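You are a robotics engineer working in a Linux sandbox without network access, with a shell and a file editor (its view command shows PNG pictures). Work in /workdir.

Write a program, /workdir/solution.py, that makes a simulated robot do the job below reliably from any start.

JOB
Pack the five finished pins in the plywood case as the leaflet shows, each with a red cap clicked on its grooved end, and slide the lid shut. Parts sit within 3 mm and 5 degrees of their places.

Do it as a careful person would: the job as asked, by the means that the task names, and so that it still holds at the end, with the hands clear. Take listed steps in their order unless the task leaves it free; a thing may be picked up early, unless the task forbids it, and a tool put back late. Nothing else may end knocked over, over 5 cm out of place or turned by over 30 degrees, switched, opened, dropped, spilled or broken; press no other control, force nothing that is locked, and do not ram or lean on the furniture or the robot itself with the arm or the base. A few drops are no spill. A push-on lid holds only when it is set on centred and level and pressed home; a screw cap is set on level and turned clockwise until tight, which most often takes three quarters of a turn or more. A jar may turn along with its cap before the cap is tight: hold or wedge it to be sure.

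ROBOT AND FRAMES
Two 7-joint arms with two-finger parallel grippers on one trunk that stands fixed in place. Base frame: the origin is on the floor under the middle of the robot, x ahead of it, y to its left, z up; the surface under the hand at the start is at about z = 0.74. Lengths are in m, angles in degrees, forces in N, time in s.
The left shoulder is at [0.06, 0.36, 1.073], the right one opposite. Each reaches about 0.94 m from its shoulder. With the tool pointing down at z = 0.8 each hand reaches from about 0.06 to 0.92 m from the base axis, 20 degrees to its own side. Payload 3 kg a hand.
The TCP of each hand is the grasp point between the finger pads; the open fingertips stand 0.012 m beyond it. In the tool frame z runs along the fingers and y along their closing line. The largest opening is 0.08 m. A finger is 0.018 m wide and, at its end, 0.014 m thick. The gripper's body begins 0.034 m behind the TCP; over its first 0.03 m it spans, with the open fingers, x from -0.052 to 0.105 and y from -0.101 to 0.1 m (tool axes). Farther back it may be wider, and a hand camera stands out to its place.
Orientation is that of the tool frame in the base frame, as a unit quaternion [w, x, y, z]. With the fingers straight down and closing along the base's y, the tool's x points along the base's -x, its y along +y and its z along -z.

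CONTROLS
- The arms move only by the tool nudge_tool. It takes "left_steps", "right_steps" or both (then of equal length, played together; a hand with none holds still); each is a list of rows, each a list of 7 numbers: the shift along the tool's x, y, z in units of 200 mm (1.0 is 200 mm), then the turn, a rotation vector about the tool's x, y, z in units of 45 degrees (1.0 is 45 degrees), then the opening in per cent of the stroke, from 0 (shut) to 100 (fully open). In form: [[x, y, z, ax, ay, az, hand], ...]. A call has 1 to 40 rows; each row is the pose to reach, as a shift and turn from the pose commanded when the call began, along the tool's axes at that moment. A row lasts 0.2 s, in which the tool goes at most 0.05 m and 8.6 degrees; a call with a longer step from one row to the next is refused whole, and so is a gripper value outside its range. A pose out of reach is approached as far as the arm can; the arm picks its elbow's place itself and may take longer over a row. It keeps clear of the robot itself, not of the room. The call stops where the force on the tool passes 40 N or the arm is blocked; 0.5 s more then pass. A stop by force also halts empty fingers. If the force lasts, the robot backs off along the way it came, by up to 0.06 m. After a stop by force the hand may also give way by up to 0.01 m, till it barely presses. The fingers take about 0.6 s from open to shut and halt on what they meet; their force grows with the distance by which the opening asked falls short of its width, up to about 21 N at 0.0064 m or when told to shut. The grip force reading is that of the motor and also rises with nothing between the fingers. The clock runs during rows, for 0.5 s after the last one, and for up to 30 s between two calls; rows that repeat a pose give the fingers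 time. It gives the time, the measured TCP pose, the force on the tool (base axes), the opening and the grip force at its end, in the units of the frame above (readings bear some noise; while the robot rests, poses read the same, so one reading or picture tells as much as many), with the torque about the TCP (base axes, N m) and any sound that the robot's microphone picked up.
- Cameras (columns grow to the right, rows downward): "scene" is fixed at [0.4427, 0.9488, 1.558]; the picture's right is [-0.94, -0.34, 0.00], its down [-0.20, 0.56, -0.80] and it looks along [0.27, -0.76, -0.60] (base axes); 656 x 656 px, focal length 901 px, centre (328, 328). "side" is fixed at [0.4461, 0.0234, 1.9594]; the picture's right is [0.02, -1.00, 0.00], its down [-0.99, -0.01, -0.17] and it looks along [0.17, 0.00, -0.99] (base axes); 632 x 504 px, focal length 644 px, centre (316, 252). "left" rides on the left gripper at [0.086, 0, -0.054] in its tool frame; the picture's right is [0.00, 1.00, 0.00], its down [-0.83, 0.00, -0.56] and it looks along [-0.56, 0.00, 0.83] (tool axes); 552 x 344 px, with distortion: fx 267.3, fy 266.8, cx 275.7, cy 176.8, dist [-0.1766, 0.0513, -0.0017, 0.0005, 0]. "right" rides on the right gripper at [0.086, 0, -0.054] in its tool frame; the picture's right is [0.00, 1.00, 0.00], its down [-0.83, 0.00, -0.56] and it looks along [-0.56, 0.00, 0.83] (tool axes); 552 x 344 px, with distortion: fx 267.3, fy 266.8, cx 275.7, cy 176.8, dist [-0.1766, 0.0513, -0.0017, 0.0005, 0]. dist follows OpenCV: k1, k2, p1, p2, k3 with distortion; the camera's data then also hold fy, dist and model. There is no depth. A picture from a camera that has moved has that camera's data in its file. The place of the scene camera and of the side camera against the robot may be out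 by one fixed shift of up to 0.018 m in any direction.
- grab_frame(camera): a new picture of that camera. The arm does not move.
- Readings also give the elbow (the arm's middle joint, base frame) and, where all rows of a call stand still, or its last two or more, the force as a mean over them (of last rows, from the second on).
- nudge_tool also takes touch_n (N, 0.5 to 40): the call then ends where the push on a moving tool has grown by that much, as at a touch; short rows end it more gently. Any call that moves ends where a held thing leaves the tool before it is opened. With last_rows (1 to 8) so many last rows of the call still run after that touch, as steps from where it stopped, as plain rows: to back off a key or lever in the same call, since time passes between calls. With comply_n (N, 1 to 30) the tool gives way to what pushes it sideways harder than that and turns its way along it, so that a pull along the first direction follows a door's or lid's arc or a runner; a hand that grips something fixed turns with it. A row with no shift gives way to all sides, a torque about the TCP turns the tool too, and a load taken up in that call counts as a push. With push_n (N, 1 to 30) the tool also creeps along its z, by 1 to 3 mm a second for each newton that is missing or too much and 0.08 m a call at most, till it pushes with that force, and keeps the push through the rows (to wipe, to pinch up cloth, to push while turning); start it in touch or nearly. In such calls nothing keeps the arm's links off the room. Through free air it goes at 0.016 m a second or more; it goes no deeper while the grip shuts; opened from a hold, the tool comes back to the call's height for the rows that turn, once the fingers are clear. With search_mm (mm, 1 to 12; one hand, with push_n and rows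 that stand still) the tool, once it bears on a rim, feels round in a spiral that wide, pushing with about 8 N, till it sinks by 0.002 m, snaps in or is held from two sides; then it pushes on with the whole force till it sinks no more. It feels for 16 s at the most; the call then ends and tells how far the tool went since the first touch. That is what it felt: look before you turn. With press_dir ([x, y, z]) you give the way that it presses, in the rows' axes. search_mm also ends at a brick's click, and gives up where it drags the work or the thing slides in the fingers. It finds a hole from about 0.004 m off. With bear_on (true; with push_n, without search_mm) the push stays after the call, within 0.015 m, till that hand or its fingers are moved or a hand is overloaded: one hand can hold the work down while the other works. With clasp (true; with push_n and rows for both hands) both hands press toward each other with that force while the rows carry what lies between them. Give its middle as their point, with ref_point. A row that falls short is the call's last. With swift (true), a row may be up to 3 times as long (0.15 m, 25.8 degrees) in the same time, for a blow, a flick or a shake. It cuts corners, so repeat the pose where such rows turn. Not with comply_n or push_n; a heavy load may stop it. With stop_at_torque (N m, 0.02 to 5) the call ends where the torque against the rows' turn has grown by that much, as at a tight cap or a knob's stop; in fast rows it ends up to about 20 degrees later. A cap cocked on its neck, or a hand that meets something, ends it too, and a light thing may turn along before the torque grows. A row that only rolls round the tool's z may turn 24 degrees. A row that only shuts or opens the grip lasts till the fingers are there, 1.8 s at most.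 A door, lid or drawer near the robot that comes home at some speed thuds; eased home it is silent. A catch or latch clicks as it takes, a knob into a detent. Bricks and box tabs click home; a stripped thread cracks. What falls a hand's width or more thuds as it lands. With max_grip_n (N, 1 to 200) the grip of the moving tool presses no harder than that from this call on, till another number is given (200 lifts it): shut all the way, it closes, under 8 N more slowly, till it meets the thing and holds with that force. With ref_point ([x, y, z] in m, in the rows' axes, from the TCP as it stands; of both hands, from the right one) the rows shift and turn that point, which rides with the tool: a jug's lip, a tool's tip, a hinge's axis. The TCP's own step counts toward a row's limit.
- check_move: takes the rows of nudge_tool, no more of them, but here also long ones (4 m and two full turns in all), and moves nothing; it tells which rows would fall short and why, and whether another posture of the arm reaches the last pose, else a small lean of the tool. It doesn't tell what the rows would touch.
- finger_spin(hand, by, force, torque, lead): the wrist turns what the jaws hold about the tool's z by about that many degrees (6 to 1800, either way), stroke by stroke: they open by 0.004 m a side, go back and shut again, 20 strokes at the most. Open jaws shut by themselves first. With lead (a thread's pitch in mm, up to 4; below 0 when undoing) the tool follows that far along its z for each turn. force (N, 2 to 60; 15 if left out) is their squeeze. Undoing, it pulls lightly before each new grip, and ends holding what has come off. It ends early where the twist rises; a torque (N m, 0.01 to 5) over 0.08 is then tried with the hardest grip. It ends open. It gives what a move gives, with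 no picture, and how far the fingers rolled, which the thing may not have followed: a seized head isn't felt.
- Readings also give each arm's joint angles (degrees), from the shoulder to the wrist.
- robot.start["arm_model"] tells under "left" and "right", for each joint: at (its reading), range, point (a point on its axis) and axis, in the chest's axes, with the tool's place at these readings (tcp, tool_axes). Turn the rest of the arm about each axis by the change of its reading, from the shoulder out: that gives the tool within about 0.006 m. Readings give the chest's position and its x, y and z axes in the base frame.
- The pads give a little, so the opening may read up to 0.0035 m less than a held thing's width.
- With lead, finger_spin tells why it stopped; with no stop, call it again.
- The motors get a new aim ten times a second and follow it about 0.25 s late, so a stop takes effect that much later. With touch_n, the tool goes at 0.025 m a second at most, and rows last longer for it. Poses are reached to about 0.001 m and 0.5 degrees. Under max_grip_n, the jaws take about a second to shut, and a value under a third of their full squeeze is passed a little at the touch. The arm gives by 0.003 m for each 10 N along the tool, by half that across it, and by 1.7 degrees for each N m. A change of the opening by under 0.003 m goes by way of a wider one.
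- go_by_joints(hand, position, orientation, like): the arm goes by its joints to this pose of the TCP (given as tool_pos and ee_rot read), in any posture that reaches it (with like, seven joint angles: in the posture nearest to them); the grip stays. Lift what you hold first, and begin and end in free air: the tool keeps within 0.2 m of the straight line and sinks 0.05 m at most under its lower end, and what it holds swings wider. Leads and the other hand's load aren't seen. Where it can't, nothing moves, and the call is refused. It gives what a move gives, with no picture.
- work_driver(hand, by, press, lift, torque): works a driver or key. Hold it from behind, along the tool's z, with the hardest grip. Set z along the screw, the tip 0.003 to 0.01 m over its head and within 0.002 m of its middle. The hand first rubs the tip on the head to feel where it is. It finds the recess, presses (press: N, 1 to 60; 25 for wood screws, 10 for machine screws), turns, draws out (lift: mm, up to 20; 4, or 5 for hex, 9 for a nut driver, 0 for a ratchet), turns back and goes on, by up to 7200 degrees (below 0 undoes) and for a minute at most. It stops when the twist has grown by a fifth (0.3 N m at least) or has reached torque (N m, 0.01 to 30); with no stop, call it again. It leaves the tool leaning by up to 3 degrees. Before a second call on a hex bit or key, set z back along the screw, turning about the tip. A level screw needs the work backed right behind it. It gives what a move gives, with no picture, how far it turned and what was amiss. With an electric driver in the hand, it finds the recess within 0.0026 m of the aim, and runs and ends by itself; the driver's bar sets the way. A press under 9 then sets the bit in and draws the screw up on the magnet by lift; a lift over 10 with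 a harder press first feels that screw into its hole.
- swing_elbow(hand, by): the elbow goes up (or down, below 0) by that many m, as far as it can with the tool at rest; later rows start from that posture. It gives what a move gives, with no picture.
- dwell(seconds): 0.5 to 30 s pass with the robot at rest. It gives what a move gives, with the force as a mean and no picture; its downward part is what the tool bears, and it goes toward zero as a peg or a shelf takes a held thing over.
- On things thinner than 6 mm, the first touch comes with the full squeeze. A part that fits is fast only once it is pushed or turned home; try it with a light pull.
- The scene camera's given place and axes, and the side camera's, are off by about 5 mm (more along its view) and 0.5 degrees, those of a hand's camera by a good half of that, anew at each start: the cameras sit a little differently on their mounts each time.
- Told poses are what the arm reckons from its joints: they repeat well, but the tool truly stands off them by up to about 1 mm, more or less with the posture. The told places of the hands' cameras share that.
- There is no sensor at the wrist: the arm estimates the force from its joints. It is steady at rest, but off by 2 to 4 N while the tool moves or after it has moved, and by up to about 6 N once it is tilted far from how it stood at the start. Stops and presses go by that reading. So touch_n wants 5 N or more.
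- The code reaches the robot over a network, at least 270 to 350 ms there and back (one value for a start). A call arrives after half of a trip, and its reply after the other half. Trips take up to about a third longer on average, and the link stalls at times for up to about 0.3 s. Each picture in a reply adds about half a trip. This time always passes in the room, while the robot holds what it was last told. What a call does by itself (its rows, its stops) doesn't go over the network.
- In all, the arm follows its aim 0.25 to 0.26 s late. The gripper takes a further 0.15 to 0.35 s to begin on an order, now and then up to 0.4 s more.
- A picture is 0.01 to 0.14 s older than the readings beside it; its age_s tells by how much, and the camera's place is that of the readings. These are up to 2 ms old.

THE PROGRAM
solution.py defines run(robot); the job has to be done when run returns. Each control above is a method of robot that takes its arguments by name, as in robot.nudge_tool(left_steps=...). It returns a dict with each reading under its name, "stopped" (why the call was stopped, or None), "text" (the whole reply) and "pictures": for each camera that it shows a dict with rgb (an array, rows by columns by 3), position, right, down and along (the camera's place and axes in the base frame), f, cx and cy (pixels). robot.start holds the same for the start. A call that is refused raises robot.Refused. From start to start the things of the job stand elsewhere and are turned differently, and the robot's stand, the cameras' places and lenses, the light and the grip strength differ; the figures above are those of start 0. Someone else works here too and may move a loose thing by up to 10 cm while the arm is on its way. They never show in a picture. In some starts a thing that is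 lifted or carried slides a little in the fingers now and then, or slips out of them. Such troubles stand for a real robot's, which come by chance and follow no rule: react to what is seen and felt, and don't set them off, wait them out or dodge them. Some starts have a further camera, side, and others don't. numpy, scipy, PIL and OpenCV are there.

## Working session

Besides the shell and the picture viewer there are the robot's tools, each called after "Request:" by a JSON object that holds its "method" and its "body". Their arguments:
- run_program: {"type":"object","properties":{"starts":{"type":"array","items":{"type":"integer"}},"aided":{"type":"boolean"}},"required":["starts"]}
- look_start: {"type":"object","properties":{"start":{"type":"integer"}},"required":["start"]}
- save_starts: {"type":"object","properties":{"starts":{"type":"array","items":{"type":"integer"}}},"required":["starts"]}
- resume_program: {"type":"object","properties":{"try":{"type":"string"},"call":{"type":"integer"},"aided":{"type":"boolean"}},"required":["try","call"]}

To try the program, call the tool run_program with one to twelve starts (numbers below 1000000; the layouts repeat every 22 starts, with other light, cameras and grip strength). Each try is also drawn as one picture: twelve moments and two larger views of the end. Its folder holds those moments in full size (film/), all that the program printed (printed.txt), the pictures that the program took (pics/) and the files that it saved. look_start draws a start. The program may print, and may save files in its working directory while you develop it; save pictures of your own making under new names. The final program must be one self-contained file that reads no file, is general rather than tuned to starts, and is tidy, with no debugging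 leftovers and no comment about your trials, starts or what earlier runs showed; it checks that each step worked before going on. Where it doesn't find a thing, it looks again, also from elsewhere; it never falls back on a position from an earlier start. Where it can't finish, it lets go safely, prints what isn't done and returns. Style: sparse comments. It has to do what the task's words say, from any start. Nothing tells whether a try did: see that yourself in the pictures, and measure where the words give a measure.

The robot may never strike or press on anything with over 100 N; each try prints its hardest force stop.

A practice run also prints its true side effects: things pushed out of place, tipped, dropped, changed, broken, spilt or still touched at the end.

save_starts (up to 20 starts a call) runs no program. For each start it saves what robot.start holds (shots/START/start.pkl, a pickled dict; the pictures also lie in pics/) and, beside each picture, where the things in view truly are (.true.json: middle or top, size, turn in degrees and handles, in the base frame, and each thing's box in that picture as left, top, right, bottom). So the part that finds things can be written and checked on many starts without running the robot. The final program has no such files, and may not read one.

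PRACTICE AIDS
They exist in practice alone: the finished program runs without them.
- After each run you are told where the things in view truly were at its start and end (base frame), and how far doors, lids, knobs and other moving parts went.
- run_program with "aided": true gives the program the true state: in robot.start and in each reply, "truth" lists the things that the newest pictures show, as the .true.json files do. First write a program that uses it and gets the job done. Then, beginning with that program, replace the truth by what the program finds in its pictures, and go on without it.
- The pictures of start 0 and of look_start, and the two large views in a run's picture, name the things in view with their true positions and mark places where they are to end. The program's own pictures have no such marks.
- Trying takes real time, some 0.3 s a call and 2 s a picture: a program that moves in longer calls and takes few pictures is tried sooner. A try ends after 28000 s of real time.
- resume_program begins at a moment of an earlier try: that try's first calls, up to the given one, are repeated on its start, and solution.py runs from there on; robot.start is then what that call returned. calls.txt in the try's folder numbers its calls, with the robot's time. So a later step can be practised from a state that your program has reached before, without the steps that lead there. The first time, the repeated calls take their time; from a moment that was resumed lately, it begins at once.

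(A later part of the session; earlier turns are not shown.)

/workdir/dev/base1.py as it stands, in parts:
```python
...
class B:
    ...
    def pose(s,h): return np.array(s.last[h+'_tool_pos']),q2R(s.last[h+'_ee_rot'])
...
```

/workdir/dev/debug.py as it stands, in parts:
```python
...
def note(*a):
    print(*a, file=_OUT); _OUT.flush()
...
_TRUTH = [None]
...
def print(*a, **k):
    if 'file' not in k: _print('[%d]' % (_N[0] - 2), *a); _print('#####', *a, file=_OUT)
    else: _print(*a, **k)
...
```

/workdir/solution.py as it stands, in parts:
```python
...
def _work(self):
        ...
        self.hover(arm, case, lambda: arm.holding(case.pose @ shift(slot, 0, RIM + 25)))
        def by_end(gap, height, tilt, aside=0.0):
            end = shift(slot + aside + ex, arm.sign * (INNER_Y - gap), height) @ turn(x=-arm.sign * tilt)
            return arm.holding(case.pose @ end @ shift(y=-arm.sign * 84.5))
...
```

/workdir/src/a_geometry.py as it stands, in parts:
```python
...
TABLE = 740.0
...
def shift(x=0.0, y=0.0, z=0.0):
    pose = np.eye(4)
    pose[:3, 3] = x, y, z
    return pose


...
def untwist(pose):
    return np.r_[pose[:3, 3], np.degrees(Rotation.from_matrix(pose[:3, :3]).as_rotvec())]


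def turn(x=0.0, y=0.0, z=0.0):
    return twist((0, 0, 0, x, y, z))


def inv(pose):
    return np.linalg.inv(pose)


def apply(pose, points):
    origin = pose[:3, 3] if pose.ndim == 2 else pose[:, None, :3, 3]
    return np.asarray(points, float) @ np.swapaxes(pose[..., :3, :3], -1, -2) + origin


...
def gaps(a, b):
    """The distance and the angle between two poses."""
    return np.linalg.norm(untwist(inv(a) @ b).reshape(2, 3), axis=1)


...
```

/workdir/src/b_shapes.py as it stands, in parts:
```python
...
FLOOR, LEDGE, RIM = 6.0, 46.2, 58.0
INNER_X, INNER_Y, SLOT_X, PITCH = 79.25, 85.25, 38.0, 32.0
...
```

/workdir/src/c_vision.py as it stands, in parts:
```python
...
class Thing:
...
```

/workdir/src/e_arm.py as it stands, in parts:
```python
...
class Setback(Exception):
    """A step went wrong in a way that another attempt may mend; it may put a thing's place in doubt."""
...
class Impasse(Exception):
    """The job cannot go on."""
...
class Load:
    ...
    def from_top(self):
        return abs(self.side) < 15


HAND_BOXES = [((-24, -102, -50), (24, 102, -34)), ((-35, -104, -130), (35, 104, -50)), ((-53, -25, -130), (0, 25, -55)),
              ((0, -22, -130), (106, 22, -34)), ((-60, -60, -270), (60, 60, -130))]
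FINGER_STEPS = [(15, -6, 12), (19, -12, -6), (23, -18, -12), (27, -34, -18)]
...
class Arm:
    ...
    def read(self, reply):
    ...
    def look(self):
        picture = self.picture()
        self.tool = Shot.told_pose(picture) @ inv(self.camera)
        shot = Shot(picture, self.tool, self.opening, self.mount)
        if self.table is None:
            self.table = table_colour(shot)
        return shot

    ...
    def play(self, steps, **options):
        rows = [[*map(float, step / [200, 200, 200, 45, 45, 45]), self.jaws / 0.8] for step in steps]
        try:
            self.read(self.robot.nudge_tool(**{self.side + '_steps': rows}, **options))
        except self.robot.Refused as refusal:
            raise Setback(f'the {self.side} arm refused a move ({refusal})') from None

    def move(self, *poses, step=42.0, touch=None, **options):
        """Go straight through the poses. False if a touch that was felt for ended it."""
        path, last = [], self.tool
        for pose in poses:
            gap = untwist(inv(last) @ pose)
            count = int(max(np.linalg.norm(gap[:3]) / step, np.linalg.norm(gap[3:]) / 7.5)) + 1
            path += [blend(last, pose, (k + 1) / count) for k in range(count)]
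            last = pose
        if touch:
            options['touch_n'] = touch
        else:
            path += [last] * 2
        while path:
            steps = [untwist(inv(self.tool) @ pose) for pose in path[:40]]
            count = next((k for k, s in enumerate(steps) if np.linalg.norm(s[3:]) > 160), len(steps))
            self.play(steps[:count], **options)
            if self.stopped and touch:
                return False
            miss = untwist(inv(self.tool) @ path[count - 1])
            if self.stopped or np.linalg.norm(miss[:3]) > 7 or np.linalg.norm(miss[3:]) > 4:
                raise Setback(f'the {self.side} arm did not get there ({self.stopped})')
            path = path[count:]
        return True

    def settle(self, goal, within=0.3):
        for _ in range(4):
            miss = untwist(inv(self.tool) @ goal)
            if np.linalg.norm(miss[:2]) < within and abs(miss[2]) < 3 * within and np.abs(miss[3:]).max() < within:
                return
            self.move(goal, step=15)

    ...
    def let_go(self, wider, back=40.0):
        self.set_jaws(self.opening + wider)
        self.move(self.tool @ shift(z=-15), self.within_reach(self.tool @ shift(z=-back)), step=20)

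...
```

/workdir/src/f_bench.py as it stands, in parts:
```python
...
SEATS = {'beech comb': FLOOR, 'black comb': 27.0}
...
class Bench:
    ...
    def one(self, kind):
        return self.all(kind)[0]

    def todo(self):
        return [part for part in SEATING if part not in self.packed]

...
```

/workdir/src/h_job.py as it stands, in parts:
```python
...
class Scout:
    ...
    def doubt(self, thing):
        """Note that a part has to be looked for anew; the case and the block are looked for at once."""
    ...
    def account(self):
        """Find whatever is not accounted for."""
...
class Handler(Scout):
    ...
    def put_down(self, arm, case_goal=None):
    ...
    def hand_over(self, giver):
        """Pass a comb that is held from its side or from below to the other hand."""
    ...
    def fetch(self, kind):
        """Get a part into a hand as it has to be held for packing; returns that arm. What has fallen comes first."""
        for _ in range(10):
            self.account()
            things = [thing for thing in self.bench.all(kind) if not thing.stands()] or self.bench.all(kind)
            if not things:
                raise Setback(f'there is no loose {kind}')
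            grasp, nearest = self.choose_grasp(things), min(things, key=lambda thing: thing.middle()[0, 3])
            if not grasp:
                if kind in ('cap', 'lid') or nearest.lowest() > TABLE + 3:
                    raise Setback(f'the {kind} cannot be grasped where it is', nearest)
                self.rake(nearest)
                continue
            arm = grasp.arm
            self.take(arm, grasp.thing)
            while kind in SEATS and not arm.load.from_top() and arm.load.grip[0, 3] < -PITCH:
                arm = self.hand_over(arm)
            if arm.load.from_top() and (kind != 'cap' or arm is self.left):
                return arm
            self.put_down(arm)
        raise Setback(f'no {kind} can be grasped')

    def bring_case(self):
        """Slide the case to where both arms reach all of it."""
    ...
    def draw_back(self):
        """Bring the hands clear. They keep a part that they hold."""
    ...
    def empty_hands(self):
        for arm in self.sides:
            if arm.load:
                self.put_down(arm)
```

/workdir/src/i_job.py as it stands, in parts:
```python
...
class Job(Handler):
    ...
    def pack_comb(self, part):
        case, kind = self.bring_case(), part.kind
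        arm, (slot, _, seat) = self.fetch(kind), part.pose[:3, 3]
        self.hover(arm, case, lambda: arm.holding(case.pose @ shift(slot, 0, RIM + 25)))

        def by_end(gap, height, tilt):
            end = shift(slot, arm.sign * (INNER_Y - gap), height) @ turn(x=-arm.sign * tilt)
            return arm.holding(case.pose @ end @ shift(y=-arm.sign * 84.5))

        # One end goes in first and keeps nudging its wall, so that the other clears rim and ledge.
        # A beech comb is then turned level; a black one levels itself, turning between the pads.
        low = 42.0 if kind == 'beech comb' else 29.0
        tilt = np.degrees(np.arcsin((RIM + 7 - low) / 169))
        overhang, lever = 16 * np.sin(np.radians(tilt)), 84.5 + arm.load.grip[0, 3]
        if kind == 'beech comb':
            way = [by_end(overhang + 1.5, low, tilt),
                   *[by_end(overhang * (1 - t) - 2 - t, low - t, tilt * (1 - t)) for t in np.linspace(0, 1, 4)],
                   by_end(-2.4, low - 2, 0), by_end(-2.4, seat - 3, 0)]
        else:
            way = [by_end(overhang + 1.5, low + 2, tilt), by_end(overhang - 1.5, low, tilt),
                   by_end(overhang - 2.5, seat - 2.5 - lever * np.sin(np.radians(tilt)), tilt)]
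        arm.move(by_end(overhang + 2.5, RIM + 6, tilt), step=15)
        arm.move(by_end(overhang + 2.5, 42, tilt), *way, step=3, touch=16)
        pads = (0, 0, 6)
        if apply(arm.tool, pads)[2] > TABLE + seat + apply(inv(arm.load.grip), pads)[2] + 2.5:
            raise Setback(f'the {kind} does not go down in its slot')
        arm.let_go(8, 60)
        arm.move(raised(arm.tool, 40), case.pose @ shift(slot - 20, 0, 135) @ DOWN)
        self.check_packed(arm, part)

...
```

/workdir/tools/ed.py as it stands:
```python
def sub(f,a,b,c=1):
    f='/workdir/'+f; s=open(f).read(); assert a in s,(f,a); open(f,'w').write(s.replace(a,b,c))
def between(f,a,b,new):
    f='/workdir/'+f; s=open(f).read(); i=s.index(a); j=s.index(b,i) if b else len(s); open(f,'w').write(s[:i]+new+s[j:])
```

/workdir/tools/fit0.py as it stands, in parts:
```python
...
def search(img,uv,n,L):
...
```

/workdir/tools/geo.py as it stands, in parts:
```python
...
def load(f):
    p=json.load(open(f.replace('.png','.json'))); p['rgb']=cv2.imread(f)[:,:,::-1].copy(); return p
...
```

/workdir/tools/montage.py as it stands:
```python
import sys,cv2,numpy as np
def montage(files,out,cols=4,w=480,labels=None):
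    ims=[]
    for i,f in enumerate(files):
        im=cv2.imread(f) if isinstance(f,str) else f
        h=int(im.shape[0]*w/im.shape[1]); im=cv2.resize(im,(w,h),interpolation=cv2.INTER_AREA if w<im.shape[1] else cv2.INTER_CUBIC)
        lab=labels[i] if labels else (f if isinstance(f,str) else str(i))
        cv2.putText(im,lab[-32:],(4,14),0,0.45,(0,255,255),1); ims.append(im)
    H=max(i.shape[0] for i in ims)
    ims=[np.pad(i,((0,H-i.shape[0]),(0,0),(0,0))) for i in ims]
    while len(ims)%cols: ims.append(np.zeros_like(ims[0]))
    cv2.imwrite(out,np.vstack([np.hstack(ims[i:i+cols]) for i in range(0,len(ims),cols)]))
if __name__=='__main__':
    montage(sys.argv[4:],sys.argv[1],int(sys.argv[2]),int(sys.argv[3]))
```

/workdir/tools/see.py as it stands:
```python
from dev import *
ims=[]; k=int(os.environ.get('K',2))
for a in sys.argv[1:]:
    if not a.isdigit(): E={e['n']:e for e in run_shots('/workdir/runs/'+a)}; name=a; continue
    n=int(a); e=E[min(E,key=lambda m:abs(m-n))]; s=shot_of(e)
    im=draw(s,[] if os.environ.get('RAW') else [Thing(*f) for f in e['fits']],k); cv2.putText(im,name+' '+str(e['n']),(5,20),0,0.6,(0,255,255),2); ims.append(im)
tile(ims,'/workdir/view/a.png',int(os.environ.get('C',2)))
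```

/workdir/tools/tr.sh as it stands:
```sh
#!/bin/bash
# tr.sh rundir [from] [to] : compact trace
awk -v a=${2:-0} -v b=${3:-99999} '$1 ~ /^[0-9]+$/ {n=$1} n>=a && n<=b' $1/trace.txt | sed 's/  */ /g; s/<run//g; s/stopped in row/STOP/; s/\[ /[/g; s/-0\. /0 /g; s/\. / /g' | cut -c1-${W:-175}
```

```bash
cd /workdir && ./py - <<'EOF'
from ed import *
f='src/i_job.py'
sub(f, """        def by_end(gap, height, tilt):
            end = shift(slot, arm""", """        def by_end(gap, height, tilt, aside=0.0):
            end = shift(slot + aside, arm""")
between(f, "            way = [by_end(overhang + 1.5, low + 2, tilt)", "        arm.move(by_end(overhang + 2.5, RIM + 6", """            nudges = (-1.5, low + 2), (1.5, low), (4, seat - 2.5 - lever * np.sin(np.radians(tilt)))
            way = [by_end(overhang - nudge, height, tilt, max(0, nudge) * slot / INNER_Y) for nudge, height in nudges]
""")
between(f, "        pads = (0, 0, 6)\n", "        arm.let_go(8, 60)", """        # A comb that bears on the tops of the ribs slips in between them once it is free.
        pads = (0, 0, 6)
        if apply(arm.tool, pads)[2] > TABLE + seat + apply(inv(arm.load.grip), pads)[2] + 16:
            raise Setback(f'the {kind} does not go down in its slot')
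""")
f='src/h_job.py'
between(f, "            while kind in SEATS and not arm.load.from_top()", "            self.put_down(arm)\n        raise", """            while arm.load.by_end() and not arm.load.from_top():
                arm = self.hand_over(arm)
            if arm.load.from_top() and not arm.load.by_end() and (kind != 'cap' or arm is self.left):
                return arm
""")
f='src/e_arm.py'
sub(f, """        return abs(self.side) < 15
""", """        return abs(self.side) < 15

    def by_end(self):
        return self.kind in SEATS and self.grip[0, 3] < -PITCH
""")
between(f, "        while path:\n", "    def settle", """        short = False
        while path:
            steps = [untwist(inv(self.tool) @ pose) for pose in path[:40]]
            count = next((k for k, s in enumerate(steps) if np.linalg.norm(s[3:]) > 160), len(steps))
            self.play(steps[:count], **options)
            if self.stopped and touch:
                return False
            miss, was_short = gaps(self.tool, path[count - 1]), short
            short = np.any(miss > (7, 4))
            if self.stopped or short and (was_short or touch or np.any(miss > (20, 7))):
                raise Setback(f'the {self.side} arm did not get there ({self.stopped})')
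            path = path[count - short:]
        return True

""")
EOF
cat > dev/x_ins.py <<'EOF'


def _truth(case):
    T = _TRUTH[0]; c = [o for o in T if o['name'].endswith('case') or o['name'] == 'case' or 'case' in o['name']][0]
    P = shift(*1000 * np.array(c['centre'][:2]), TABLE) @ turn(z=c['yaw'] + 90)
    return [(apply(inv(P), 1000 * np.array(o['centre'])), o['tilt'], round(o['yaw'] - c['yaw'], 1)) for o in T if 'black' in o['name'] and abs(apply(inv(P), 1000 * np.array(o['centre']))[0] - _SLOT[0]) < 20]
_SLOT = [0]; _HELD = [None]
_let_go = Arm.let_go
def _lg(self, wider, back=40.0):
    if back == 60 and self.load:
        st = self.stopped; self.look(); _HELD[0] = (bool(st), round(self.tool[2, 3] - TABLE, 1), _truth(_JOB[0].bench.one('case')))
    _let_go(self, wider, back)
Arm.let_go = _lg
def _work(self):
    part = self.bench.todo()[0]; _SLOT[0] = part.pose[0, 3]
    for rep in range(14):
      try:
        self.account()
        if part in self.bench.packed:
            self.bench.packed.remove(part); self.bench.loose.append(Thing(part.kind, self.bench.one('case').pose @ part.pose))
        before = self.bring_case().pose
        try: self.pack_comb(part)
        finally: note('   REP', _HELD[0], 'after', _truth(self.bench.one('case')), 'case', untwist(inv(before) @ self.bench.one('case').pose)[[0, 1, 5]]); _HELD[0] = None
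      except Setback as s:
        print('SETBACK', s); self.draw_back()
        if s.doubted: self.doubt(s.doubted)
        self.empty_hands()
    raise Impasse('test')
Job.work = _work
EOF
./py tools/snap.py 018_start6 290; tools/build.sh dev/x_resume.py dev/x_ins.py; ./py - <<'EOF'
import json,glob
print([o['name'] for o in json.load(open(glob.glob('/workdir/shots/6/pics/*scene.true.json')[0]))] if 0 else open(glob.glob('/workdir/shots/6/pics/*scene.true.json')[0]).read()[:1500])
EOF
```

```text
1885 solution.py
{"time_s": 0.0, "things": [{"name": "plywood case", "centre": [0.798, -0.045, 0.769], "size": [0.19, 0.176, 0.058], "yaw": -89.0, "tilt": 0, "foot_top_z": [0.74, 0.798], "box": [237, 227, 403, 378]}, {"name": "beech comb", "centre": [0.904, -0.251, 0.75], "size": [0.169, 0.012, 0.02], "yaw": -106.0, "tilt": 0, "foot_top_z": [0.74, 0.76], "box": [302, 182, 380, 232]}, {"name": "black comb", "centre": [0.849, 0.226, 0.748], "size": [0.169, 0.012, 0.017], "yaw": -93.0, "tilt": 0, "foot_top_z": [0.74, 0.757], "box": [130, 371, 217, 458]}, {"name": "beech comb", "centre": [0.795, -0.291, 0.75], "size": [0.169, 0.012, 0.02], "yaw": -88.0, "tilt": 0, "foot_top_z": [0.74, 0.76], "box": [378, 187, 432, 253]}, {"name": "black comb", "centre": [0.919, 0.233, 0.748], "size": [0.169, 0.012, 0.017], "yaw": -67.0, "tilt": 0, "foot_top_z": [0.74, 0.757], "box": [111, 339, 166, 444]}, {"name": "finished steel pin", "centre": [0.757, 0.337, 0.823], "size": [0.012, 0.012, 0.15], "yaw": -84.0, "tilt": 0, "foot_top_z": [0.748, 0.898], "box": [142, 451, 174, 507]}, {"name": "finished steel pin", "centre": [0.761, 0.292, 0.823], "size": [0.012, 0.012, 0.15], "yaw": -84.0, "tilt": 0, "foot_top_z": [0.748, 0.898], "box": [168, 420, 196, 477]}, {"name": "finished steel pin", "centre":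 [0.766, 0.247, 0.823], "size": [0.012, 0.012, 0.15], "yaw": -84.0, "tilt": 0, "foot_top_z": [0.748, 0.898], "box": [191, 391, 216, 450]}, {"name": "finished steel pin", "centre": [0.771, 0.202, 0.823], "size": [0.012, 0.
```

Request:
{"method": "resume_program", "body": {"try": "018_start6", "call": 290, "aided": true}}

```text
start 6: the program ran to its end; ended at 1108 s after 238 calls; force stops 0; side effects: none; picture: runs/021_start6/film.png
truly, at the start (base frame, m): plywood case middle [0.798, -0.045, 0.769], turned -89.0 degrees; beech comb middle [0.904, -0.251, 0.75], turned -106.0 degrees; black comb middle [0.849, 0.226, 0.748], turned -93.0 degrees; beech comb middle [0.795, -0.291, 0.75], turned -88.0 degrees; black comb middle [0.919, 0.233, 0.748], turned -67.0 degrees; finished steel pin middle [0.757, 0.337, 0.823], turned -84.0 degrees; finished steel pin middle [0.761, 0.292, 0.823], turned -84.0 degrees; finished steel pin middle [0.766, 0.247, 0.823], turned -84.0 degrees; finished steel pin middle [0.771, 0.202, 0.823], turned -84.0 degrees; finished steel pin middle [0.776, 0.158, 0.823], turned -84.0 degrees; sliding plywood lid middle [0.646, -0.347, 0.752], turned -75.0 degrees; red end cap middle [0.557, 0.307, 0.749], turned -97.0 degrees; red end cap middle [0.685, 0.166, 0.749], turned -61.0 degrees; red end cap middle [0.585, 0.128, 0.749], turned -121.0 degrees; red end cap middle [0.588, 0.208, 0.749], turned -61.0 degrees; red end cap middle [0.592, 0.17, 0.749], turned -59.0 degrees
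truly, at the end (base frame, m): plywood case middle [0.691, -0.004, 0.769], turned -94.0 degrees; beech comb middle [0.653, -0.002, 0.756], turned -94.0 degrees; black comb middle [0.729, -0.008, 0.775], turned -94.0 degrees; beech comb middle [0.729, -0.008, 0.756], turned -94.0 degrees; black comb middle [0.654, -0.002, 0.775], turned -94.0 degrees; finished steel pin middle [0.695, 0.059, 0.766], turned -94.0 degrees; finished steel pin middle [0.685, -0.068, 0.766], turned -94.0 degrees; finished steel pin middle [0.692, 0.027, 0.766], turned -94.0 degrees; finished steel pin middle [0.687, -0.036, 0.766], turned -94.0 degrees; finished steel pin middle [0.689, -0.004, 0.766], turned -94.0 degrees; sliding plywood lid middle [0.646, -0.347, 0.752], turned -75.0 degrees; red end cap middle [0.764, 0.054, 0.766], turned -94.0 degrees; red end cap middle [0.753, -0.074, 0.766], turned -94.0 degrees; red end cap middle [0.758, -0.01, 0.766], turned -94.0 degrees; red end cap middle [0.761, 0.022, 0.766], turned 86.0 degrees; red end cap middle [0.756, -0.042, 0.766], turned 86.0 degrees
[378] SETBACK the black comb does not go down in its slot
[473] SETBACK the left arm did not get there (None)
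[524] Not done, as test. Still to go in: 1 x lid.
```

```bash
cd /workdir && grep  "REP\|#####\|STRAY" runs/021*/trace.txt | cut -c1-220 | sed 's/array//g; s/  */ /g'; W=190 tools/tr.sh runs/021_start6 368 380; W=190 tools/tr.sh runs/021_start6 466 478
```

```text
 REP (False, np.float64(49.4), [(([-38., 0., 38.]), 2, 0.0)]) after [(([-38., -1., 35.]), 0, 0.0)] case [-0.9 3.1 -0.5]
 REP (False, np.float64(48.0), [(([-38., 0., 38.]), 2, 0.0)]) after [(([-38., 0., 35.]), 0, 0.0)] case [-0.6 2.7 -0.4]
 REP (False, np.float64(47.9), [(([-38., 0., 38.]), 2, 0.0)]) after [(([-38., 0., 35.]), 0, 0.0)] case [ 0.8 2.1 -0.5]
 REP (False, np.float64(46.7), [(([-38. , 0.3, 37. ]), 2, 0.0)]) after [(([-38. , -0.7, 35. ]), 0, 0.0)] case [ 0.4 2.1 -0.2]
 REP None after [(([-38.1, 3.3, 80. ]), 10, 0.0)] case [ 1.1 -0.7 -0.1]
##### SETBACK the black comb does not go down in its slot
 REP (False, np.float64(49.1), [(([-38. , 0.3, 37. ]), 2, 0.0)]) after [(([-38. , 0.3, 35. ]), 0, 0.0)] case [-0.3 2.5 -0.3]
 REP (True, np.float64(51.1), [(([-38. , -0.3, 42. ]), 6, 1.0)]) after [(([-38. , -0.3, 35. ]), 0, 0.0)] case [ 0.3 2.7 -0.5]
 REP (False, np.float64(48.3), [(([-38. , -0.3, 38. ]), 3, 0.0)]) after [(([-38. , -0.3, 35. ]), 0, 0.0)] case [-0.5 3.4 -0.6]
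 REP (False, np.float64(47.7), [(([-38.1, 0. , 37. ]), 2, 1.0)]) after [(([-38.1, 0. , 35. ]), 0, 0.0)] case [ 0.3 2.4 -0.3]
 REP (True, np.float64(51.2), [(([-38.1, 0. , 43. ]), 6, 0.0)]) after [(([-38.1, 0. , 35. ]), 0, 0.0)] case [-0.8 3.4 -0.4]
 REP None after [(([-39.1, -0. , 91. ]), 0, 0.0)] case [ 1.5 -0.4 -0.1]
##### SETBACK the left arm did not get there (None)
 REP (False, np.float64(48.7), [(([-38.1, 0.3, 39. ]), 3, 1.0)]) after [(([-38. , -0.7, 35. ]), 0, 0.0)] case [-1.8 7.9 -0.5]
 REP (False, np.float64(49.2), [(([-38.1, 0.3, 37. ]), 2, 0.0)]) after [(([-38. , -0.7, 35. ]), 0, 0.0)] case [-0.5 2.7 -0.4]
 REP (False, np.float64(47.9), [(([-37.2, 1.4, 38. ]), 3, 0.0)]) after [(([-37. , -0.6, 35. ]), 0, 0.0)] case [-0.3 2.5 -0.4]
##### Not done, as test. Still to go in: 1 x lid.
368 LOOK l check_packed<pack_comb drift [-0.1 -0.2 -0.2]
 fit confirm<check_packed<pack_comb case [692.5 -31.4 0 0 0 -0.5] d [-0.2 2.4 0 0 0 -0.1] 0.86 ERR [1.5 -0.4 0 ] tilt 0/0 yaw 0.5
 fit offset<sits<review capped pin [617 -30.6 26.4 126.8 -0.9 126.9] d [0 0.2 0.4 -0.3 0.1 0 ] 0.77 ERR [2 0.4 0.5] tilt 90/90
 fit offset<sits<review black comb [654.5 -31.1 26.7 -0.2 0.2 -0.5] d [0 0 -0.3 -0.2 0.2 0 ] 0.95 ERR [1.6 -0.1 0.2] tilt 0/0 yaw 0.5
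 REP (False, np.float64(46.7), [(array([-38 , 0.3, 37 ]), 2, 0.0)]) after [(array([-38 , -0.7, 35 ]), 0, 0.0)] case [0.4 2.1 -0.2]
369 784.9 l travel<go<grasp [653.8 -14.8 95.5] yaw -90.5 [-0.1 0.2] w 32.0 F [2 0 0.9] q 16 46 20 89 -18 49 -48 
370 LOOK l confirm<grasp<take drift [0.1 1.1 -0.4]
 fit confirm<grasp<take black comb [654.3 -31.6 27 0 0 -0.6] d [-0.2 -0.5 0 0 0 -0.1] 0.77 ERR [1.3 -0.6 0.5] tilt 0/0 yaw 0.4
371 787.4 l grasp<take<fetch [654 -15.8 73.7] yaw -90.5 [0.2 -0.1] w 32.0 F [0.4 1.5 -0.7] q 17 48 19 88 -20 47 -47 
372 789.5 l grasp<take<fetch [655.2 -16.1 46.3] yaw -90.5 [0.2 -0.1] w 32.0 F [-0.4 1.6 1.6] q 17 51 18 87 -20 45 -47 
373 791.0 l set_jaws<close_on<grasp [654.4 -15.5 45.9] yaw -90.5 [-0.2 -0.4] w 11.0 F [-0.1 0.8 1.4] q 17 51 18 88 -20 44 -47 
374 792.6 l lift<take<fetch [655 -16.1 85.7] yaw -90.5 [-0.2 -0.4] w 10.6 F [-0.1 0.7 0 ] q 16 47 19 89 -19 47 -48 
375 794.5 l travel<go<hover [654.7 -14.5 101.9] yaw -90.5 [0.1 -0.2] w 10.6 F [0.1 1.3 0.7] q 16 45 20 89 -19 49 -48 
376 LOOK l hover<pack_comb drift [0.1 1 -0.1]
 fit check_load<hover<pack_comb black comb [655.7 -28.6 83.5 -2.3 0 -0.5] d [2.5 0.1 0.2 0 -2.3 0 ] 0.58 ERR [1.7 -1.2 12 ] tilt 10/2 yaw 0.5
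 fit confirm<hover<pack_comb case [693.6 -32.1 0 0 0 -0.6] d [1.1 -0.7 0 0 0 -0.1] 0.94 ERR [1.6 -1.1 0 ] tilt 0/0 yaw 0.4
377 797.2 l pack_comb [654.6 -17.7 98.6] yaw -90.6 [-9.9 0.2] w 10.6 F [0.8 1.1 0.8] q 10 45 25 94 -13 40 -54 
378 801.3 l pack_comb [655.8 -18.3 69 ] yaw -90.8 [-10.3 0 ] w 10.6 F [0.9 0.2 2.8] q 10 48 24 93 -14 37 -54 STOP 16 (left hand): the force on the tool changed by as much as was asked; the c
 REP None after [(array([-38.1, 3.3, 80 ]), 10, 0.0)] case [1.1 -0.7 -0.1]
##### SETBACK the black comb does not go down in its slot
379 803.1 l lift<draw_back [655.9 -18.3 108.8] yaw -90.8 [-10.4 -0.1] w 10.6 F [0.6 1 -0.7] q 9 44 26 94 -13 40 -54 
380 805.0 l rise<draw_back [656 -17.8 224.8] yaw -90.8 [-10.4 -0.1] w 10.6 F [1 1.6 0.7] q 6 34 29 92 -9 52 -55 
466 982.8 l grasp<take<fetch [655.4 0.1 73.6] yaw -92.9 [-0.2 0 ] w 32.0 F [-0.3 0.8 0.1] q 14 47 20 90 -20 46 -50 
467 984.9 l grasp<take<fetch [657 -0.3 45.3] yaw -92.9 [-0.2 0 ] w 32.0 F [1 0.8 0.8] q 15 50 19 89 -21 44 -50 
468 986.5 l set_jaws<close_on<grasp [656.7 -0.5 45.7] yaw -92.9 [-0.2 0 ] w 11.0 F [0.4 0.4 0.8] q 15 50 19 89 -21 44 -50 
469 988.4 l lift<take<fetch [656.8 -0.6 86.2] yaw -92.9 [-0.2 -0.1] w 11.0 F [0 1.2 0.3] q 14 46 20 90 -20 47 -51 
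470 990.3 l travel<go<hover [655.5 -0.1 101.6] yaw -92.9 [0.2 0 ] w 11.0 F [0.4 0.8 0.5] q 14 44 21 91 -19 48 -51 
471 LOOK l hover<pack_comb drift [0.2 0.7 -0.6]
 fit check_load<hover<pack_comb black comb [655.5 -15.8 83.8 -0.1 0.1 -2.9] d [0.1 0.1 -0.6 0.1 -0.1 0 ] 0.84 ERR [1.5 -0.8 1.3] tilt 0/0 yaw 0.1
 fit confirm<hover<pack_comb case [694.5 -18.2 0 0 0 -2.8] d [1.5 -0.4 0 0 0 -0.1] 0.95 ERR [1.5 -1.2 0 ] tilt 0/0 yaw 0.2
472 992.9 l pack_comb [656.5 0 96 ] yaw -93.0 [-11.5 0.5] w 11.0 F [0.7 1.1 -0.2] q 6 45 27 96 -13 38 -58 
473 998.0 l pack_comb [656.4 2.9 48.5] yaw -92.8 [-11.8 0.1] w 11.0 F [1 -5.5 10.7] q 7 50 25 95 -14 34 -58 
 REP None after [(array([-39.1, 0 , 91 ]), 0, 0.0)] case [1.5 -0.4 -0.1]
##### SETBACK the left arm did not get there (None)
474 999.7 l lift<draw_back [655.7 6.6 82.7] yaw -92.6 [-12.7 0.5] w 11.0 F [1.4 0.8 -0.7] q 5 46 27 97 -12 36 -59 
475 1001.7 l rise<draw_back [655.6 6.2 225.3] yaw -92.6 [-12.7 0.5] w 11.0 F [1.4 0.9 1.2] q 1 32 32 96 -7 50 -60 
476 1004.5 l travel<go<put_down [560.3 121.6 39.3] yaw -89.8 [-0.2 0 ] w 10.8 F [0.9 0.7 3.9] q 4 33 20 124 -24 26 -48 
477 1006.9 l put_down<empty_hands [560.4 121.9 22.4] yaw -90.0 [-0.2 -0.2] w 11.0 F [-0.3 0.7 2.1] q 5 35 18 123 -25 25 -47 STOP 6 (left hand): the force on the tool changed by as much as wa
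478 1008.3 l set_jaws<let_go<put_down [559.8 121 22.3] yaw -90.0 [0.2 0.2] w 21.0 F [-0.2 0.8 0.9] q 5 35 18 123 -25 26 -47 
```

```bash
cd /workdir && ./py - <<'EOF'
from ed import *
f='src/e_arm.py'
between(f, "            if self.stopped and touch:", "            path = path[count - short:]", """            miss, was_short = gaps(self.tool, path[count - 1]), short
            short = np.any(miss > (7, 4))
            if touch and (self.stopped or short):
                return False
            if self.stopped or short and (was_short or np.any(miss > (20, 7))):
                raise Setback(f'the {self.side} arm did not get there ({self.stopped})')
""")
EOF
grep -h "fit check_load" runs/01[5-9]*/trace.txt runs/02*/trace.txt | sed 's/  */ /g' | ./py -c "
import sys,re,collections
D=collections.defaultdict(list)
for l in sys.stdin:
    m=re.search(r'<\w+ (beech comb|black comb|capped pin|cap|lid) \[.*\] d \[(.*?)\] ([\d.]+)( ERR \[(.*?)\])?',l)
    if m: D[m[1]].append((float(m[3]),m[2],m[5]))
for k,v in D.items():
    v.sort(); print(k,len(v),[x[0] for x in v[::max(1,len(v)//12)]]); [print('   ',x) for x in v[:5]]
"
```

```text
beech comb 16 [0.69, 0.71, 0.71, 0.71, 0.71, 0.72, 0.74, 0.75, 0.75, 0.75, 0.76, 0.77, 0.83, 0.84, 0.84, 0.87]
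    (0.69, ' 0.8 0.1 0.2 0. -0.1 0. ', '-0.1 1. 1.2')
    (0.71, ' 0.5 -0.3 -0.9 -0. -0.1 0. ', '0.7 0.1 0.7')
    (0.71, ' 0.7 0.2 -0.4 -0.2 -0.2 -0. ', '-0.3 0.3 1.2')
    (0.71, ' 0.8 -0.1 -1. 0. -0. 0.1', ' 0.7 -0.3 0.8')
    (0.71, '-0.9 -0.1 0.2 0.1 -0.4 0.3', '-0.3 1.4 0.5')
cap 37 [0.77, 0.84, 0.9, 0.94, 0.95, 0.96, 0.97, 0.97, 0.97, 0.97, 0.98, 0.99, 1.0]
    (0.77, '-0.5 0. -0.9 -0. -0. 0. ', ' 0.8 -0.8 0.8')
    (0.83, '-0.3 0. -0.6 -0. -0. 0. ', ' 1.8 -1.2 0.6')
    (0.83, '-0.6 0. -1. -0. -0. 0. ', ' 1.6 -0.3 0.7')
    (0.84, '-0.2 0. -0.2 -0. -0. 0. ', '0.6 0.6 1.2')
    (0.85, '-0.3 0. -0.5 -0. -0. -0. ', ' 1. -0.6 0.5')
capped pin 42 [0.62, 0.74, 0.75, 0.78, 0.79, 0.82, 0.83, 0.84, 0.85, 0.87, 0.87, 0.88, 0.89, 0.93]
    (0.62, '-0.6 0.7 0.2 -0.1 1. -0.2', '0.2 0.1 2.6')
    (0.66, '25.8 1.3 0.2 -0.2 -2.1 0.2', '26.9 1.7 2. ')
    (0.72, '-1.7 1.1 0.3 -0.2 -1.3 0.3', '-0.4 1.2 3.1')
    (0.74, ' 1.6 0.8 -0.1 -0.1 -1.2 -0. ', '0.8 0.4 4.7')
    (0.74, '-0.1 1.3 0.5 -0.2 -0.2 0.1', '-0.5 1.3 1.2')
black comb 54 [0.5, 0.78, 0.79, 0.81, 0.82, 0.83, 0.84, 0.84, 0.85, 0.86, 0.87, 0.88, 0.9, 0.94]
    (0.5, '-1.1 -0.1 -0.2 0.1 2.4 -0.1', ' 1.4 -3.2 11.8')
    (0.58, ' 2.5 0.1 0.2 0. -2.3 0. ', ' 1.7 -1.2 12. ')
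    (0.77, ' 0.2 -0.2 -0.2 0.3 -0.1 0.1', ' 1.9 -0.1 1.1')
    (0.77, '-1.3 1.3 -0.1 -0.2 1.9 0.3', ' 0.5 -0.3 -1.2')
    (0.78, ' 0.1 -0.1 -0. 0. -0. -0. ', ' 1.8 -1.2 0.1')
lid 5 [0.89, 0.9, 0.91, 0.91, 0.93]
    (0.89, '-0.3 0. 0.8 0.2 -0.4 0.4', '-0. 1.5 -0.3')
    (0.9, ' 2.5 0.4 -0.1 -0.3 -0.7 0.1', ' 0.5 -0.3 0.7')
    (0.91, '-0.1 0.1 0.7 0.2 -0.4 0.1', '0.7 0.9 0.6')
    (0.91, '-1.4 0.3 0.4 0.2 -0.4 -0. ', '-0.6 1.4 0.6')
    (0.93, ' 0.2 0.1 0.8 -0.3 -0.8 0.3', '0.1 0.5 0.3')
```

```bash
cd /workdir && W=200 tools/tr.sh runs/018_start7 200 232 | grep -v "fit find" | head -70; K=2 C=2 ./py tools/see.py 018_start7 205 170
```

```text
200 407.8 l set_jaws<close_on<draw_pin [752.4 251.5 90.2] yaw -230.0 [-69 -57.8] w 11.2 F [-1.4 1.2 0.3] q -54 79 62 102 83 30 11 
201 409.8 l draw_pin<pack_pin [752.4 252 125.4] yaw -230.2 [-69 -57.7] w 11.2 F [-0.3 1.3 0.8] q -56 76 65 105 85 28 12 
202 411.8 l rise<upright<draw_pin [751.6 252.2 289.6] yaw -230.0 [-69 -57.8] w 11.2 F [0.2 0.4 -1.7] q -63 62 79 111 88 21 23 
203 415.5 l swing<upright<draw_pin [720.8 175.7 290 ] yaw -32.4 [-59.7 -2.5] w 11.2 F [-0.9 0.1 -0.7] q -42 39 56 101 36 51 -50 
204 419.5 l swing<upright<draw_pin [690.5 100.3 290.5] yaw -179.7 [0 -0.1] w 11.2 F [2.1 1.7 -1.8] q -1 28 28 89 -14 66 -149 
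205 422.1 l travel<go<hover [704.4 -33 99.4] yaw -168.0 [0 0.1] w 11.2 F [1.5 1.1 -2.4] q 16 56 22 70 -22 58 -127 
206 LOOK l hover<pack_pin drift [0.5 1.6 -0.1]
 fit check_load<hover<pack_pin capped pin [603.4 -55.9 72.4 -105.7 -10.8 -133.4] d [-24.9 -0.1 1.4 0 13.3 0 ] 0.75 ERR [11.8 1.2 2.6] tilt 86/77
##### Setback: the capped pin has shifted in the fingers.
207 425.5 l lift<draw_back [704.5 -32.9 140.4] yaw -168.0 [0 0.2] w 11.2 F [2 -0.8 -1.6] q 16 53 23 70 -21 61 -127 
208 427.3 l rise<draw_back [703.8 -33.1 224.7] yaw -168.0 [0 0.1] w 11.2 F [-0.8 1.2 -3 ] q 15 47 25 67 -19 70 -128 
209 432.7 l travel<go<put_down [612.6 -153.6 126.9] yaw -14.4 [-0.5 -11 ] w 11.2 F [1.1 0.7 -0.5] q 47 46 -4 82 -6 44 34 
210 434.7 l travel<go<put_down [604 -164.6 34.4] yaw 0.2 [0 -11.8] w 11.2 F [0.4 0.6 -4 ] q 51 57 -7 78 -4 37 50 
211 436.7 l put_down<empty_hands [605.3 -165.1 17.3] yaw 0.2 [0 -12.1] w 11.4 F [1.5 0.6 4.2] q 51 59 -7 77 -4 36 51 
212 438.5 l set_jaws<let_go<put_down [605.1 -165.1 17.3] yaw 0.2 [0.1 -12.1] w 21.3 F [1 -0.2 -0.1] q 51 59 -7 77 -4 36 51 
213 440.3 l let_go<put_down<empty_hands [596 -165.5 53.7] yaw 0.2 [0.1 -12.1] w 21.3 F [0.5 -0.2 -0.7] q 52 54 -8 81 -5 37 51 
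 SNAP 213 capped pin 5
214 443.0 l travel<go<grasp [618.2 -173.7 66.8] yaw -1.0 [9 -11.] w 24.4 F [1.6 1.6 -0.4] q 52 61 -9 63 -7 55 51 
215 LOOK l confirm<grasp<take drift [0.2 0.1 -0.2]
 fit confirm<grasp<take capped pin [722.2 -166.2 9.5 -0.2 -88.7 -0.2] d [0 -0.8 -10.7 -0.2 0 0 ] 0.77 ERR [-1.8 -0.8 4.3] tilt 89/89
##### Setback: the capped pin cannot be grasped where it is.
216 444.9 l set_jaws<let_go<draw_back [618.2 -173.6 66.8] yaw -1.0 [9 -11.] w 24.4 F [1.8 1.5 -0.3] q 52 61 -9 63 -7 55 51 
217 446.6 l let_go<draw_back [612.6 -178.3 95.9] yaw -1.0 [9 -11.] w 24.4 F [1.7 1.4 1 ] q 53 58 -9 64 -7 57 51 
218 448.6 l rise<draw_back [613 -178.1 225.4] yaw -0.9 [9 -11.] w 24.4 F [0.6 -0.7 -0.1] q 53 49 -9 62 -8 69 49 
 SNAP 218 capped pin 5
219 453.9 l travel<park<go [502.9 481.1 308.6] yaw -0.5 [-0.3 0 ] w 24.4 F [0.8 0.8 -0.8] q 24 -17 -38 137 -12 58 -6 
220 457.5 r travel<go<grasp [644.1 -174.6 69.4] yaw -0.7 [9.3 0.9] w 34.3 F [0.5 1.3 -1.7] q 15 33 2 114 16 32 4 
221 LOOK r confirm<grasp<take drift [0 -0.5 -0.2]
 fit confirm<grasp<take capped pin [724.7 -168.4 9.5 -1.1 -88.7 -1.1] d [0.1 -0.7 -2.5 -1.1 0 0 ] 0.79 ERR [0.7 -1.6 4.3] tilt 89/89
222 459.7 r grasp<take<fetch [643.3 -171.6 45.8] yaw -1.1 [8.8 1.3] w 34.3 F [-1.5 0.5 -0.9] q 15 36 2 113 16 31 5 
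223 461.7 r grasp<take<fetch [642.8 -167.9 18.3] yaw -1.7 [8.8 0.8] w 34.3 F [-1.3 -0.7 0.3] q 15 40 2 112 16 28 5 
224 463.1 r set_jaws<close_on<grasp [642.9 -168 18.5] yaw -1.7 [8.8 0.8] w 11.0 F [-0.7 -0.5 0.1] q 15 40 2 112 16 27 5 
225 464.7 r lift<take<fetch [642.7 -167.8 58.1] yaw -1.7 [8.8 0.8] w 11.0 F [-1.1 0.6 -3 ] q 16 35 2 113 15 31 6 
226 470.5 r travel<go<hover [695.1 -56.7 117.9] yaw 157.6 [2 0.5] w 11.0 F [-0.5 0 -1.4] q 5 45 24 89 -20 50 -122 
227 473.0 r travel<go<hover [705.1 -32.2 100 ] yaw 192.5 [-0.4 0.1] w 11.0 F [-2.3 -0.5 -0.3] q 6 51 28 81 -28 54 -151 
228 LOOK r hover<pack_pin drift [0.2 0 -0.9]
 fit check_load<hover<pack_pin capped pin [625.4 -50.2 92.6 -121.3 -13.5 -120.2] d [0.1 0.3 2.1 0 -0.7 0 ] 0.79 ERR [0.6 -1 1.9] tilt 90/91
 fit confirm<hover<pack_pin case [692.7 -3 0 0 0 12.3] d [-0.4 -0.5 0 0 0 -0.1] 0.91 ERR [-0.3 -1 0 ] tilt 0/0 yaw 0.3
229 476.3 r pack_pin [705 -33 75.4] yaw 192.5 [0.2 -0.4] w 11.0 F [0.7 1.5 -2.2] q 6 53 28 82 -29 51 -151 
230 478.7 r pack_pin [705.4 -32.7 38.5] yaw 191.9 [0.3 -0.9] w 11.0 F [0.6 1.2 -0.2] q 7 57 26 80 -30 48 -150 
231 480.2 r set_jaws<let_go<pack_pin [705.4 -32.6 37.5] yaw 191.9 [0.3 -0.9] w 15.2 F [1 0.9 -0.5] q 7 57 26 80 -30 48 -150 
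232 482.2 r let_go<pack_pin [704.8 -33.2 102.8] yaw 191.9 [0.3 -0.9] w 15.2 F [-0.2 -0.6 -0.5] q 5 50 29 83 -28 53 -150 
```

View /workdir/view/a.png

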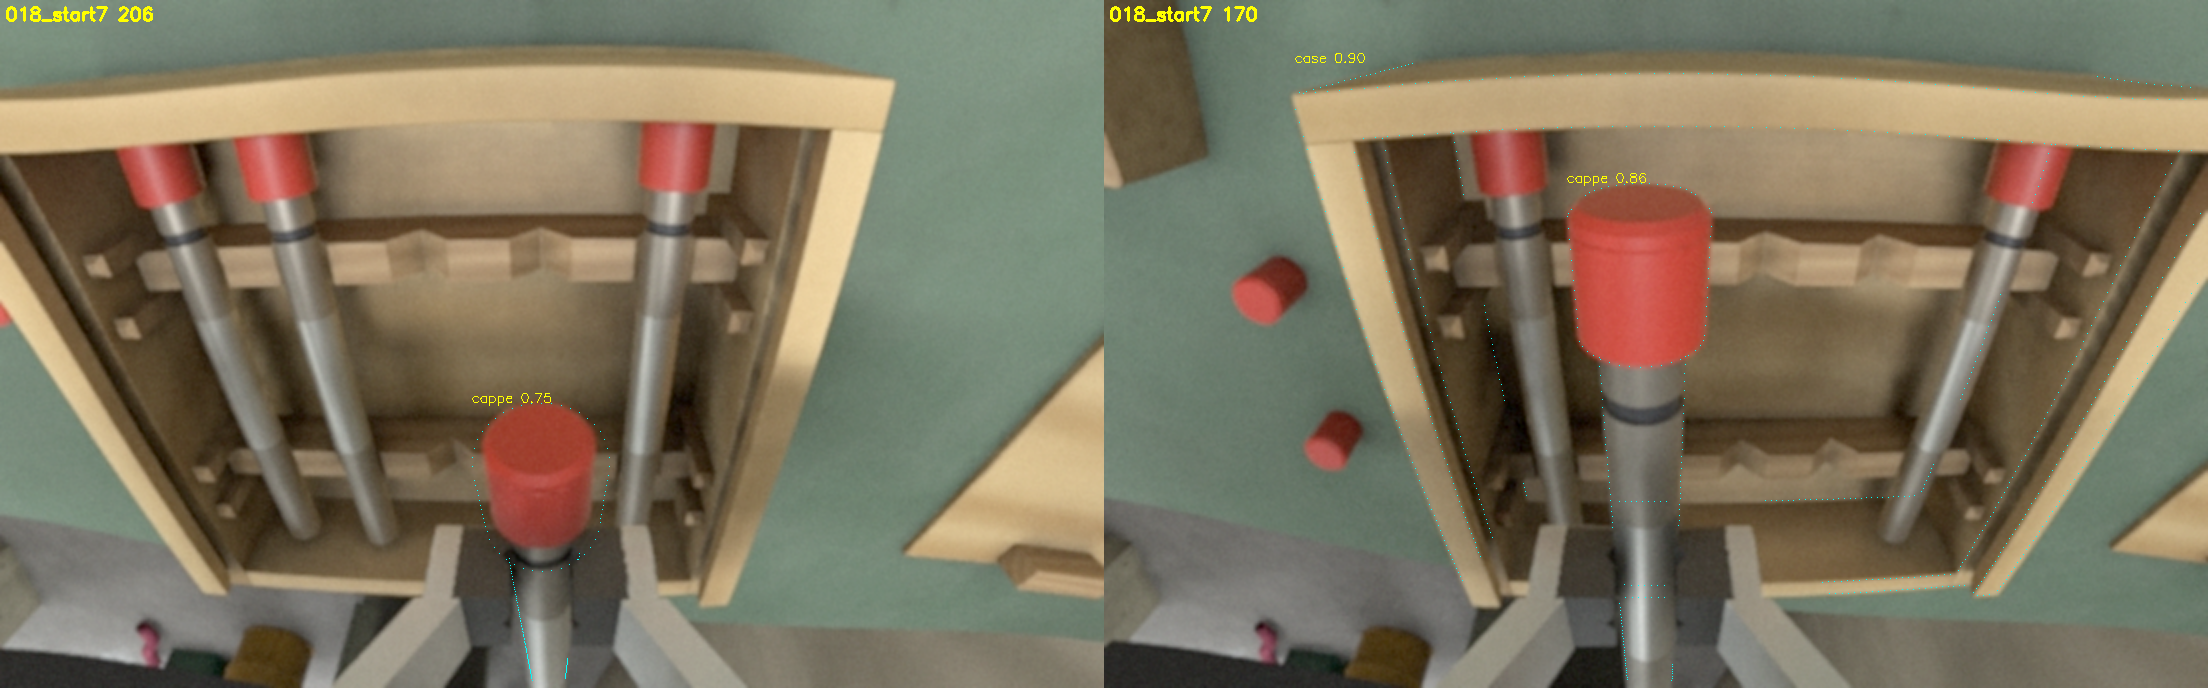

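```bash
cd /workdir && grep -n "fit check_load.*\(25.8 \| 0.62 \)" runs/01[5-9]*/trace.txt runs/02*/trace.txt | cut -c1-250; cat tools/held_test.py; cat tools/dev.py
```

```text
runs/015_start10/trace.txt:229:      fit check_load<pack_pin<run capped pin [ 639.  -106.    99.8  119.4   18.3  114.7] d [25.8  1.3  0.2 -0.2 -2.1  0.2] 0.66 ERR [26.9  1.7  2. ] tilt 90
runs/015_start20/trace.txt:142:      fit check_load<pack_pin<run capped pin [ 612.2   19.6   93.7 -116.8   19.  -118.4] d [-0.6  0.7  0.2 -0.1  1.  -0.2] 0.62 ERR [0.2 0.1 2.6] tilt 90
from dev import *
class L: sign=1
class Rr: sign=-1
NAMES={'lid':('lid',12),'beech comb':('beech',10),'black comb':('black',8.5),'cap':('cap',9),'capped pin':('pin',75)}
def nominal(kind,side):
    a=L if side=='left' else Rr
    if 'comb' in kind: return inv(comb_hold(a,kind))
    if kind=='capped pin': return PIN_GRIP
    if kind=='cap': return inv(shift(z=17)@DOWN)
    return inv(across(a,HANDLE_X,0,20))
kinds=os.environ.get('KINDS','comb,pin,cap,lid').split(',')
for d in sys.argv[1:]:
    for e in run_shots('/workdir/runs/'+d):
        w=e['where'].split('<')[0]
        if w not in ('pack_comb','pack_pin','cap_pin','shut_lid','check_load'): continue
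        f=[f for f in e['fits'] if f[0] in NAMES]
        if not f or f[0][0].split()[-1] not in kinds: continue
        kind=f[0][0]; s=shot_of(e); g=nominal(kind,e["side"]); g=g if not (kind=="black comb" and abs(apply(inv(s.tool)@f[0][1],(0,0,0))[0]+48)<8) else inv(comb_hold(L,kind,48)); t0=time.time(); t=fit_held(s,kind,g); dt=time.time()-t0
        name,h=NAMES[kind]; c=apply(t.pose,(0,0,h)); o=min([o for o in e['truth'] if name in o['name']],key=lambda o:np.linalg.norm(1000*np.array(o['centre'])-c))
        ab=inv(g)@shift(z=4)
        print(d[4:],e['n'],kind[-4:],untwist(inv(s.tool@g@ab)@t.pose@ab).round(1),'%.2f (%.2f)'%(t.score,f[0][2]),'E',(c-1000*np.array(o['centre'])).round(1),o['tilt'],'%.1fs'%dt)
import sys,json,glob,pickle,os,time
sys.path.insert(0,'/workdir/tools')
_src=''.join(open(f).read() for f in sorted(glob.glob('/workdir/src/[a-z]_*.py')))
exec(compile(_src,'solution','exec'))
from montage import montage
np.set_printoptions(precision=2,suppress=True,linewidth=200)
NOM=np.eye(4); NOM[:3,3]=[86,0,-54]
def _nom():
    s=pickle.load(open('/workdir/shots/0/start.pkl','rb')); p=s['pictures']['right']
    tool=tpose(s,'right'); return inv(tool)@Shot(p,tool,80,np.eye(4)).told
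def tpose(r,h):
    q=r[h+'_ee_rot']; T=shift(*1000*np.array(r[h+'_tool_pos'])); T[:3,:3]=Rotation.from_quat([*q[1:],q[0]]).as_matrix(); return T
NOM=_nom()
def shot_file(f,opening=80,mount=np.eye(4)):
    p=json.load(open(f.replace('.png','.json'))); p['rgb']=cv2.imread(f)[:,:,::-1].copy()
    return Shot(p,Shot.told_pose(p)@inv(NOM),opening,mount)
def shot_log(e,mount=np.eye(4)):
    t,h,x=e; return Shot(x['pictures'][h],tpose(x['reading'],h),1000*x['reading'][h+'_width'],mount)
def draw(shot,things,k=3,box=None,gamma=0.7,others=()):
    im=cv2.resize((255*(shot.lens['rgb'][:,:,::-1]/255.)**gamma).astype(np.uint8),None,fx=k,fy=k,interpolation=cv2.INTER_CUBIC)
    allp=[]
    for t in things:
        _,px,n,_,_=shot.outline(SHAPES[t.kind],t.pose,others); allp.append(px)
        for q in px: cv2.circle(im,tuple(int(z) for z in ((q+0.5)*k-0.5).round()),1 if k>2 else 0,(255,255,0),-1)
        if len(px) and box is None: cv2.putText(im,'%s %.2f'%(t.kind[:5],t.score),tuple(int(z) for z in px.min(0)*k),0,0.45,(0,255,255),1)
    if box=='auto':
        a=np.concatenate(allp); box=[*np.maximum(a.min(0)-10,0).astype(int),*(a.max(0)+10).astype(int)]
    return im if box is None else im[box[1]*k:box[3]*k,box[0]*k:box[2]*k]
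def show(p): return np.r_[p[:3,3]-[0,0,TABLE],untwist(p)[3:]]
def tile(ims,out,cols):
    H=max(i.shape[0] for i in ims);W=max(i.shape[1] for i in ims)
    ims=[np.pad(i,((0,H-i.shape[0]),(0,W-i.shape[1]),(0,0))) for i in ims]
    while len(ims)%cols: ims.append(np.zeros_like(ims[0]))
    cv2.imwrite(out,np.vstack([np.hstack(ims[i:i+cols]) for i in range(0,len(ims),cols)]))
def run_shots(d):
    L=pickle.load(open(d+'/log.pkl','rb')); fs=[f for f in sorted(glob.glob(d+'/pics/*.png'),key=lambda f:int(os.path.basename(f).split('_')[0])) if not os.path.basename(f).startswith('000')]
    fs=fs[len(fs)-len(L):] if len(fs)>=len(L) else fs
    out=[]
    for e,f in zip(L,fs):
        e=dict(e); e['file']=f; out.append(e)
    return out
def shot_of(e,mount=None): 
    s=shot_file(e['file'],e['opening'],e['mount'] if mount is None else mount); return s
NM={'plywood case':'case','sliding plywood lid':'lid','beech comb':'beech comb','black comb':'black comb','red end cap':'cap'}
def true_things(n):
    from layouts import truth
    ts=truth(n%22); T=[Thing(NM[o['name']],on_table(1000*o['centre'][0],1000*o['centre'][1],o['yaw']+90),1) for o in ts if o['name'] in NM]
    P=[o for o in ts if 'pin' in o['name']]; T.append(Thing('block',on_table(*1000*np.mean([o['centre'][:2] for o in P],0),P[0]['yaw']+90),1))
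    return T
```

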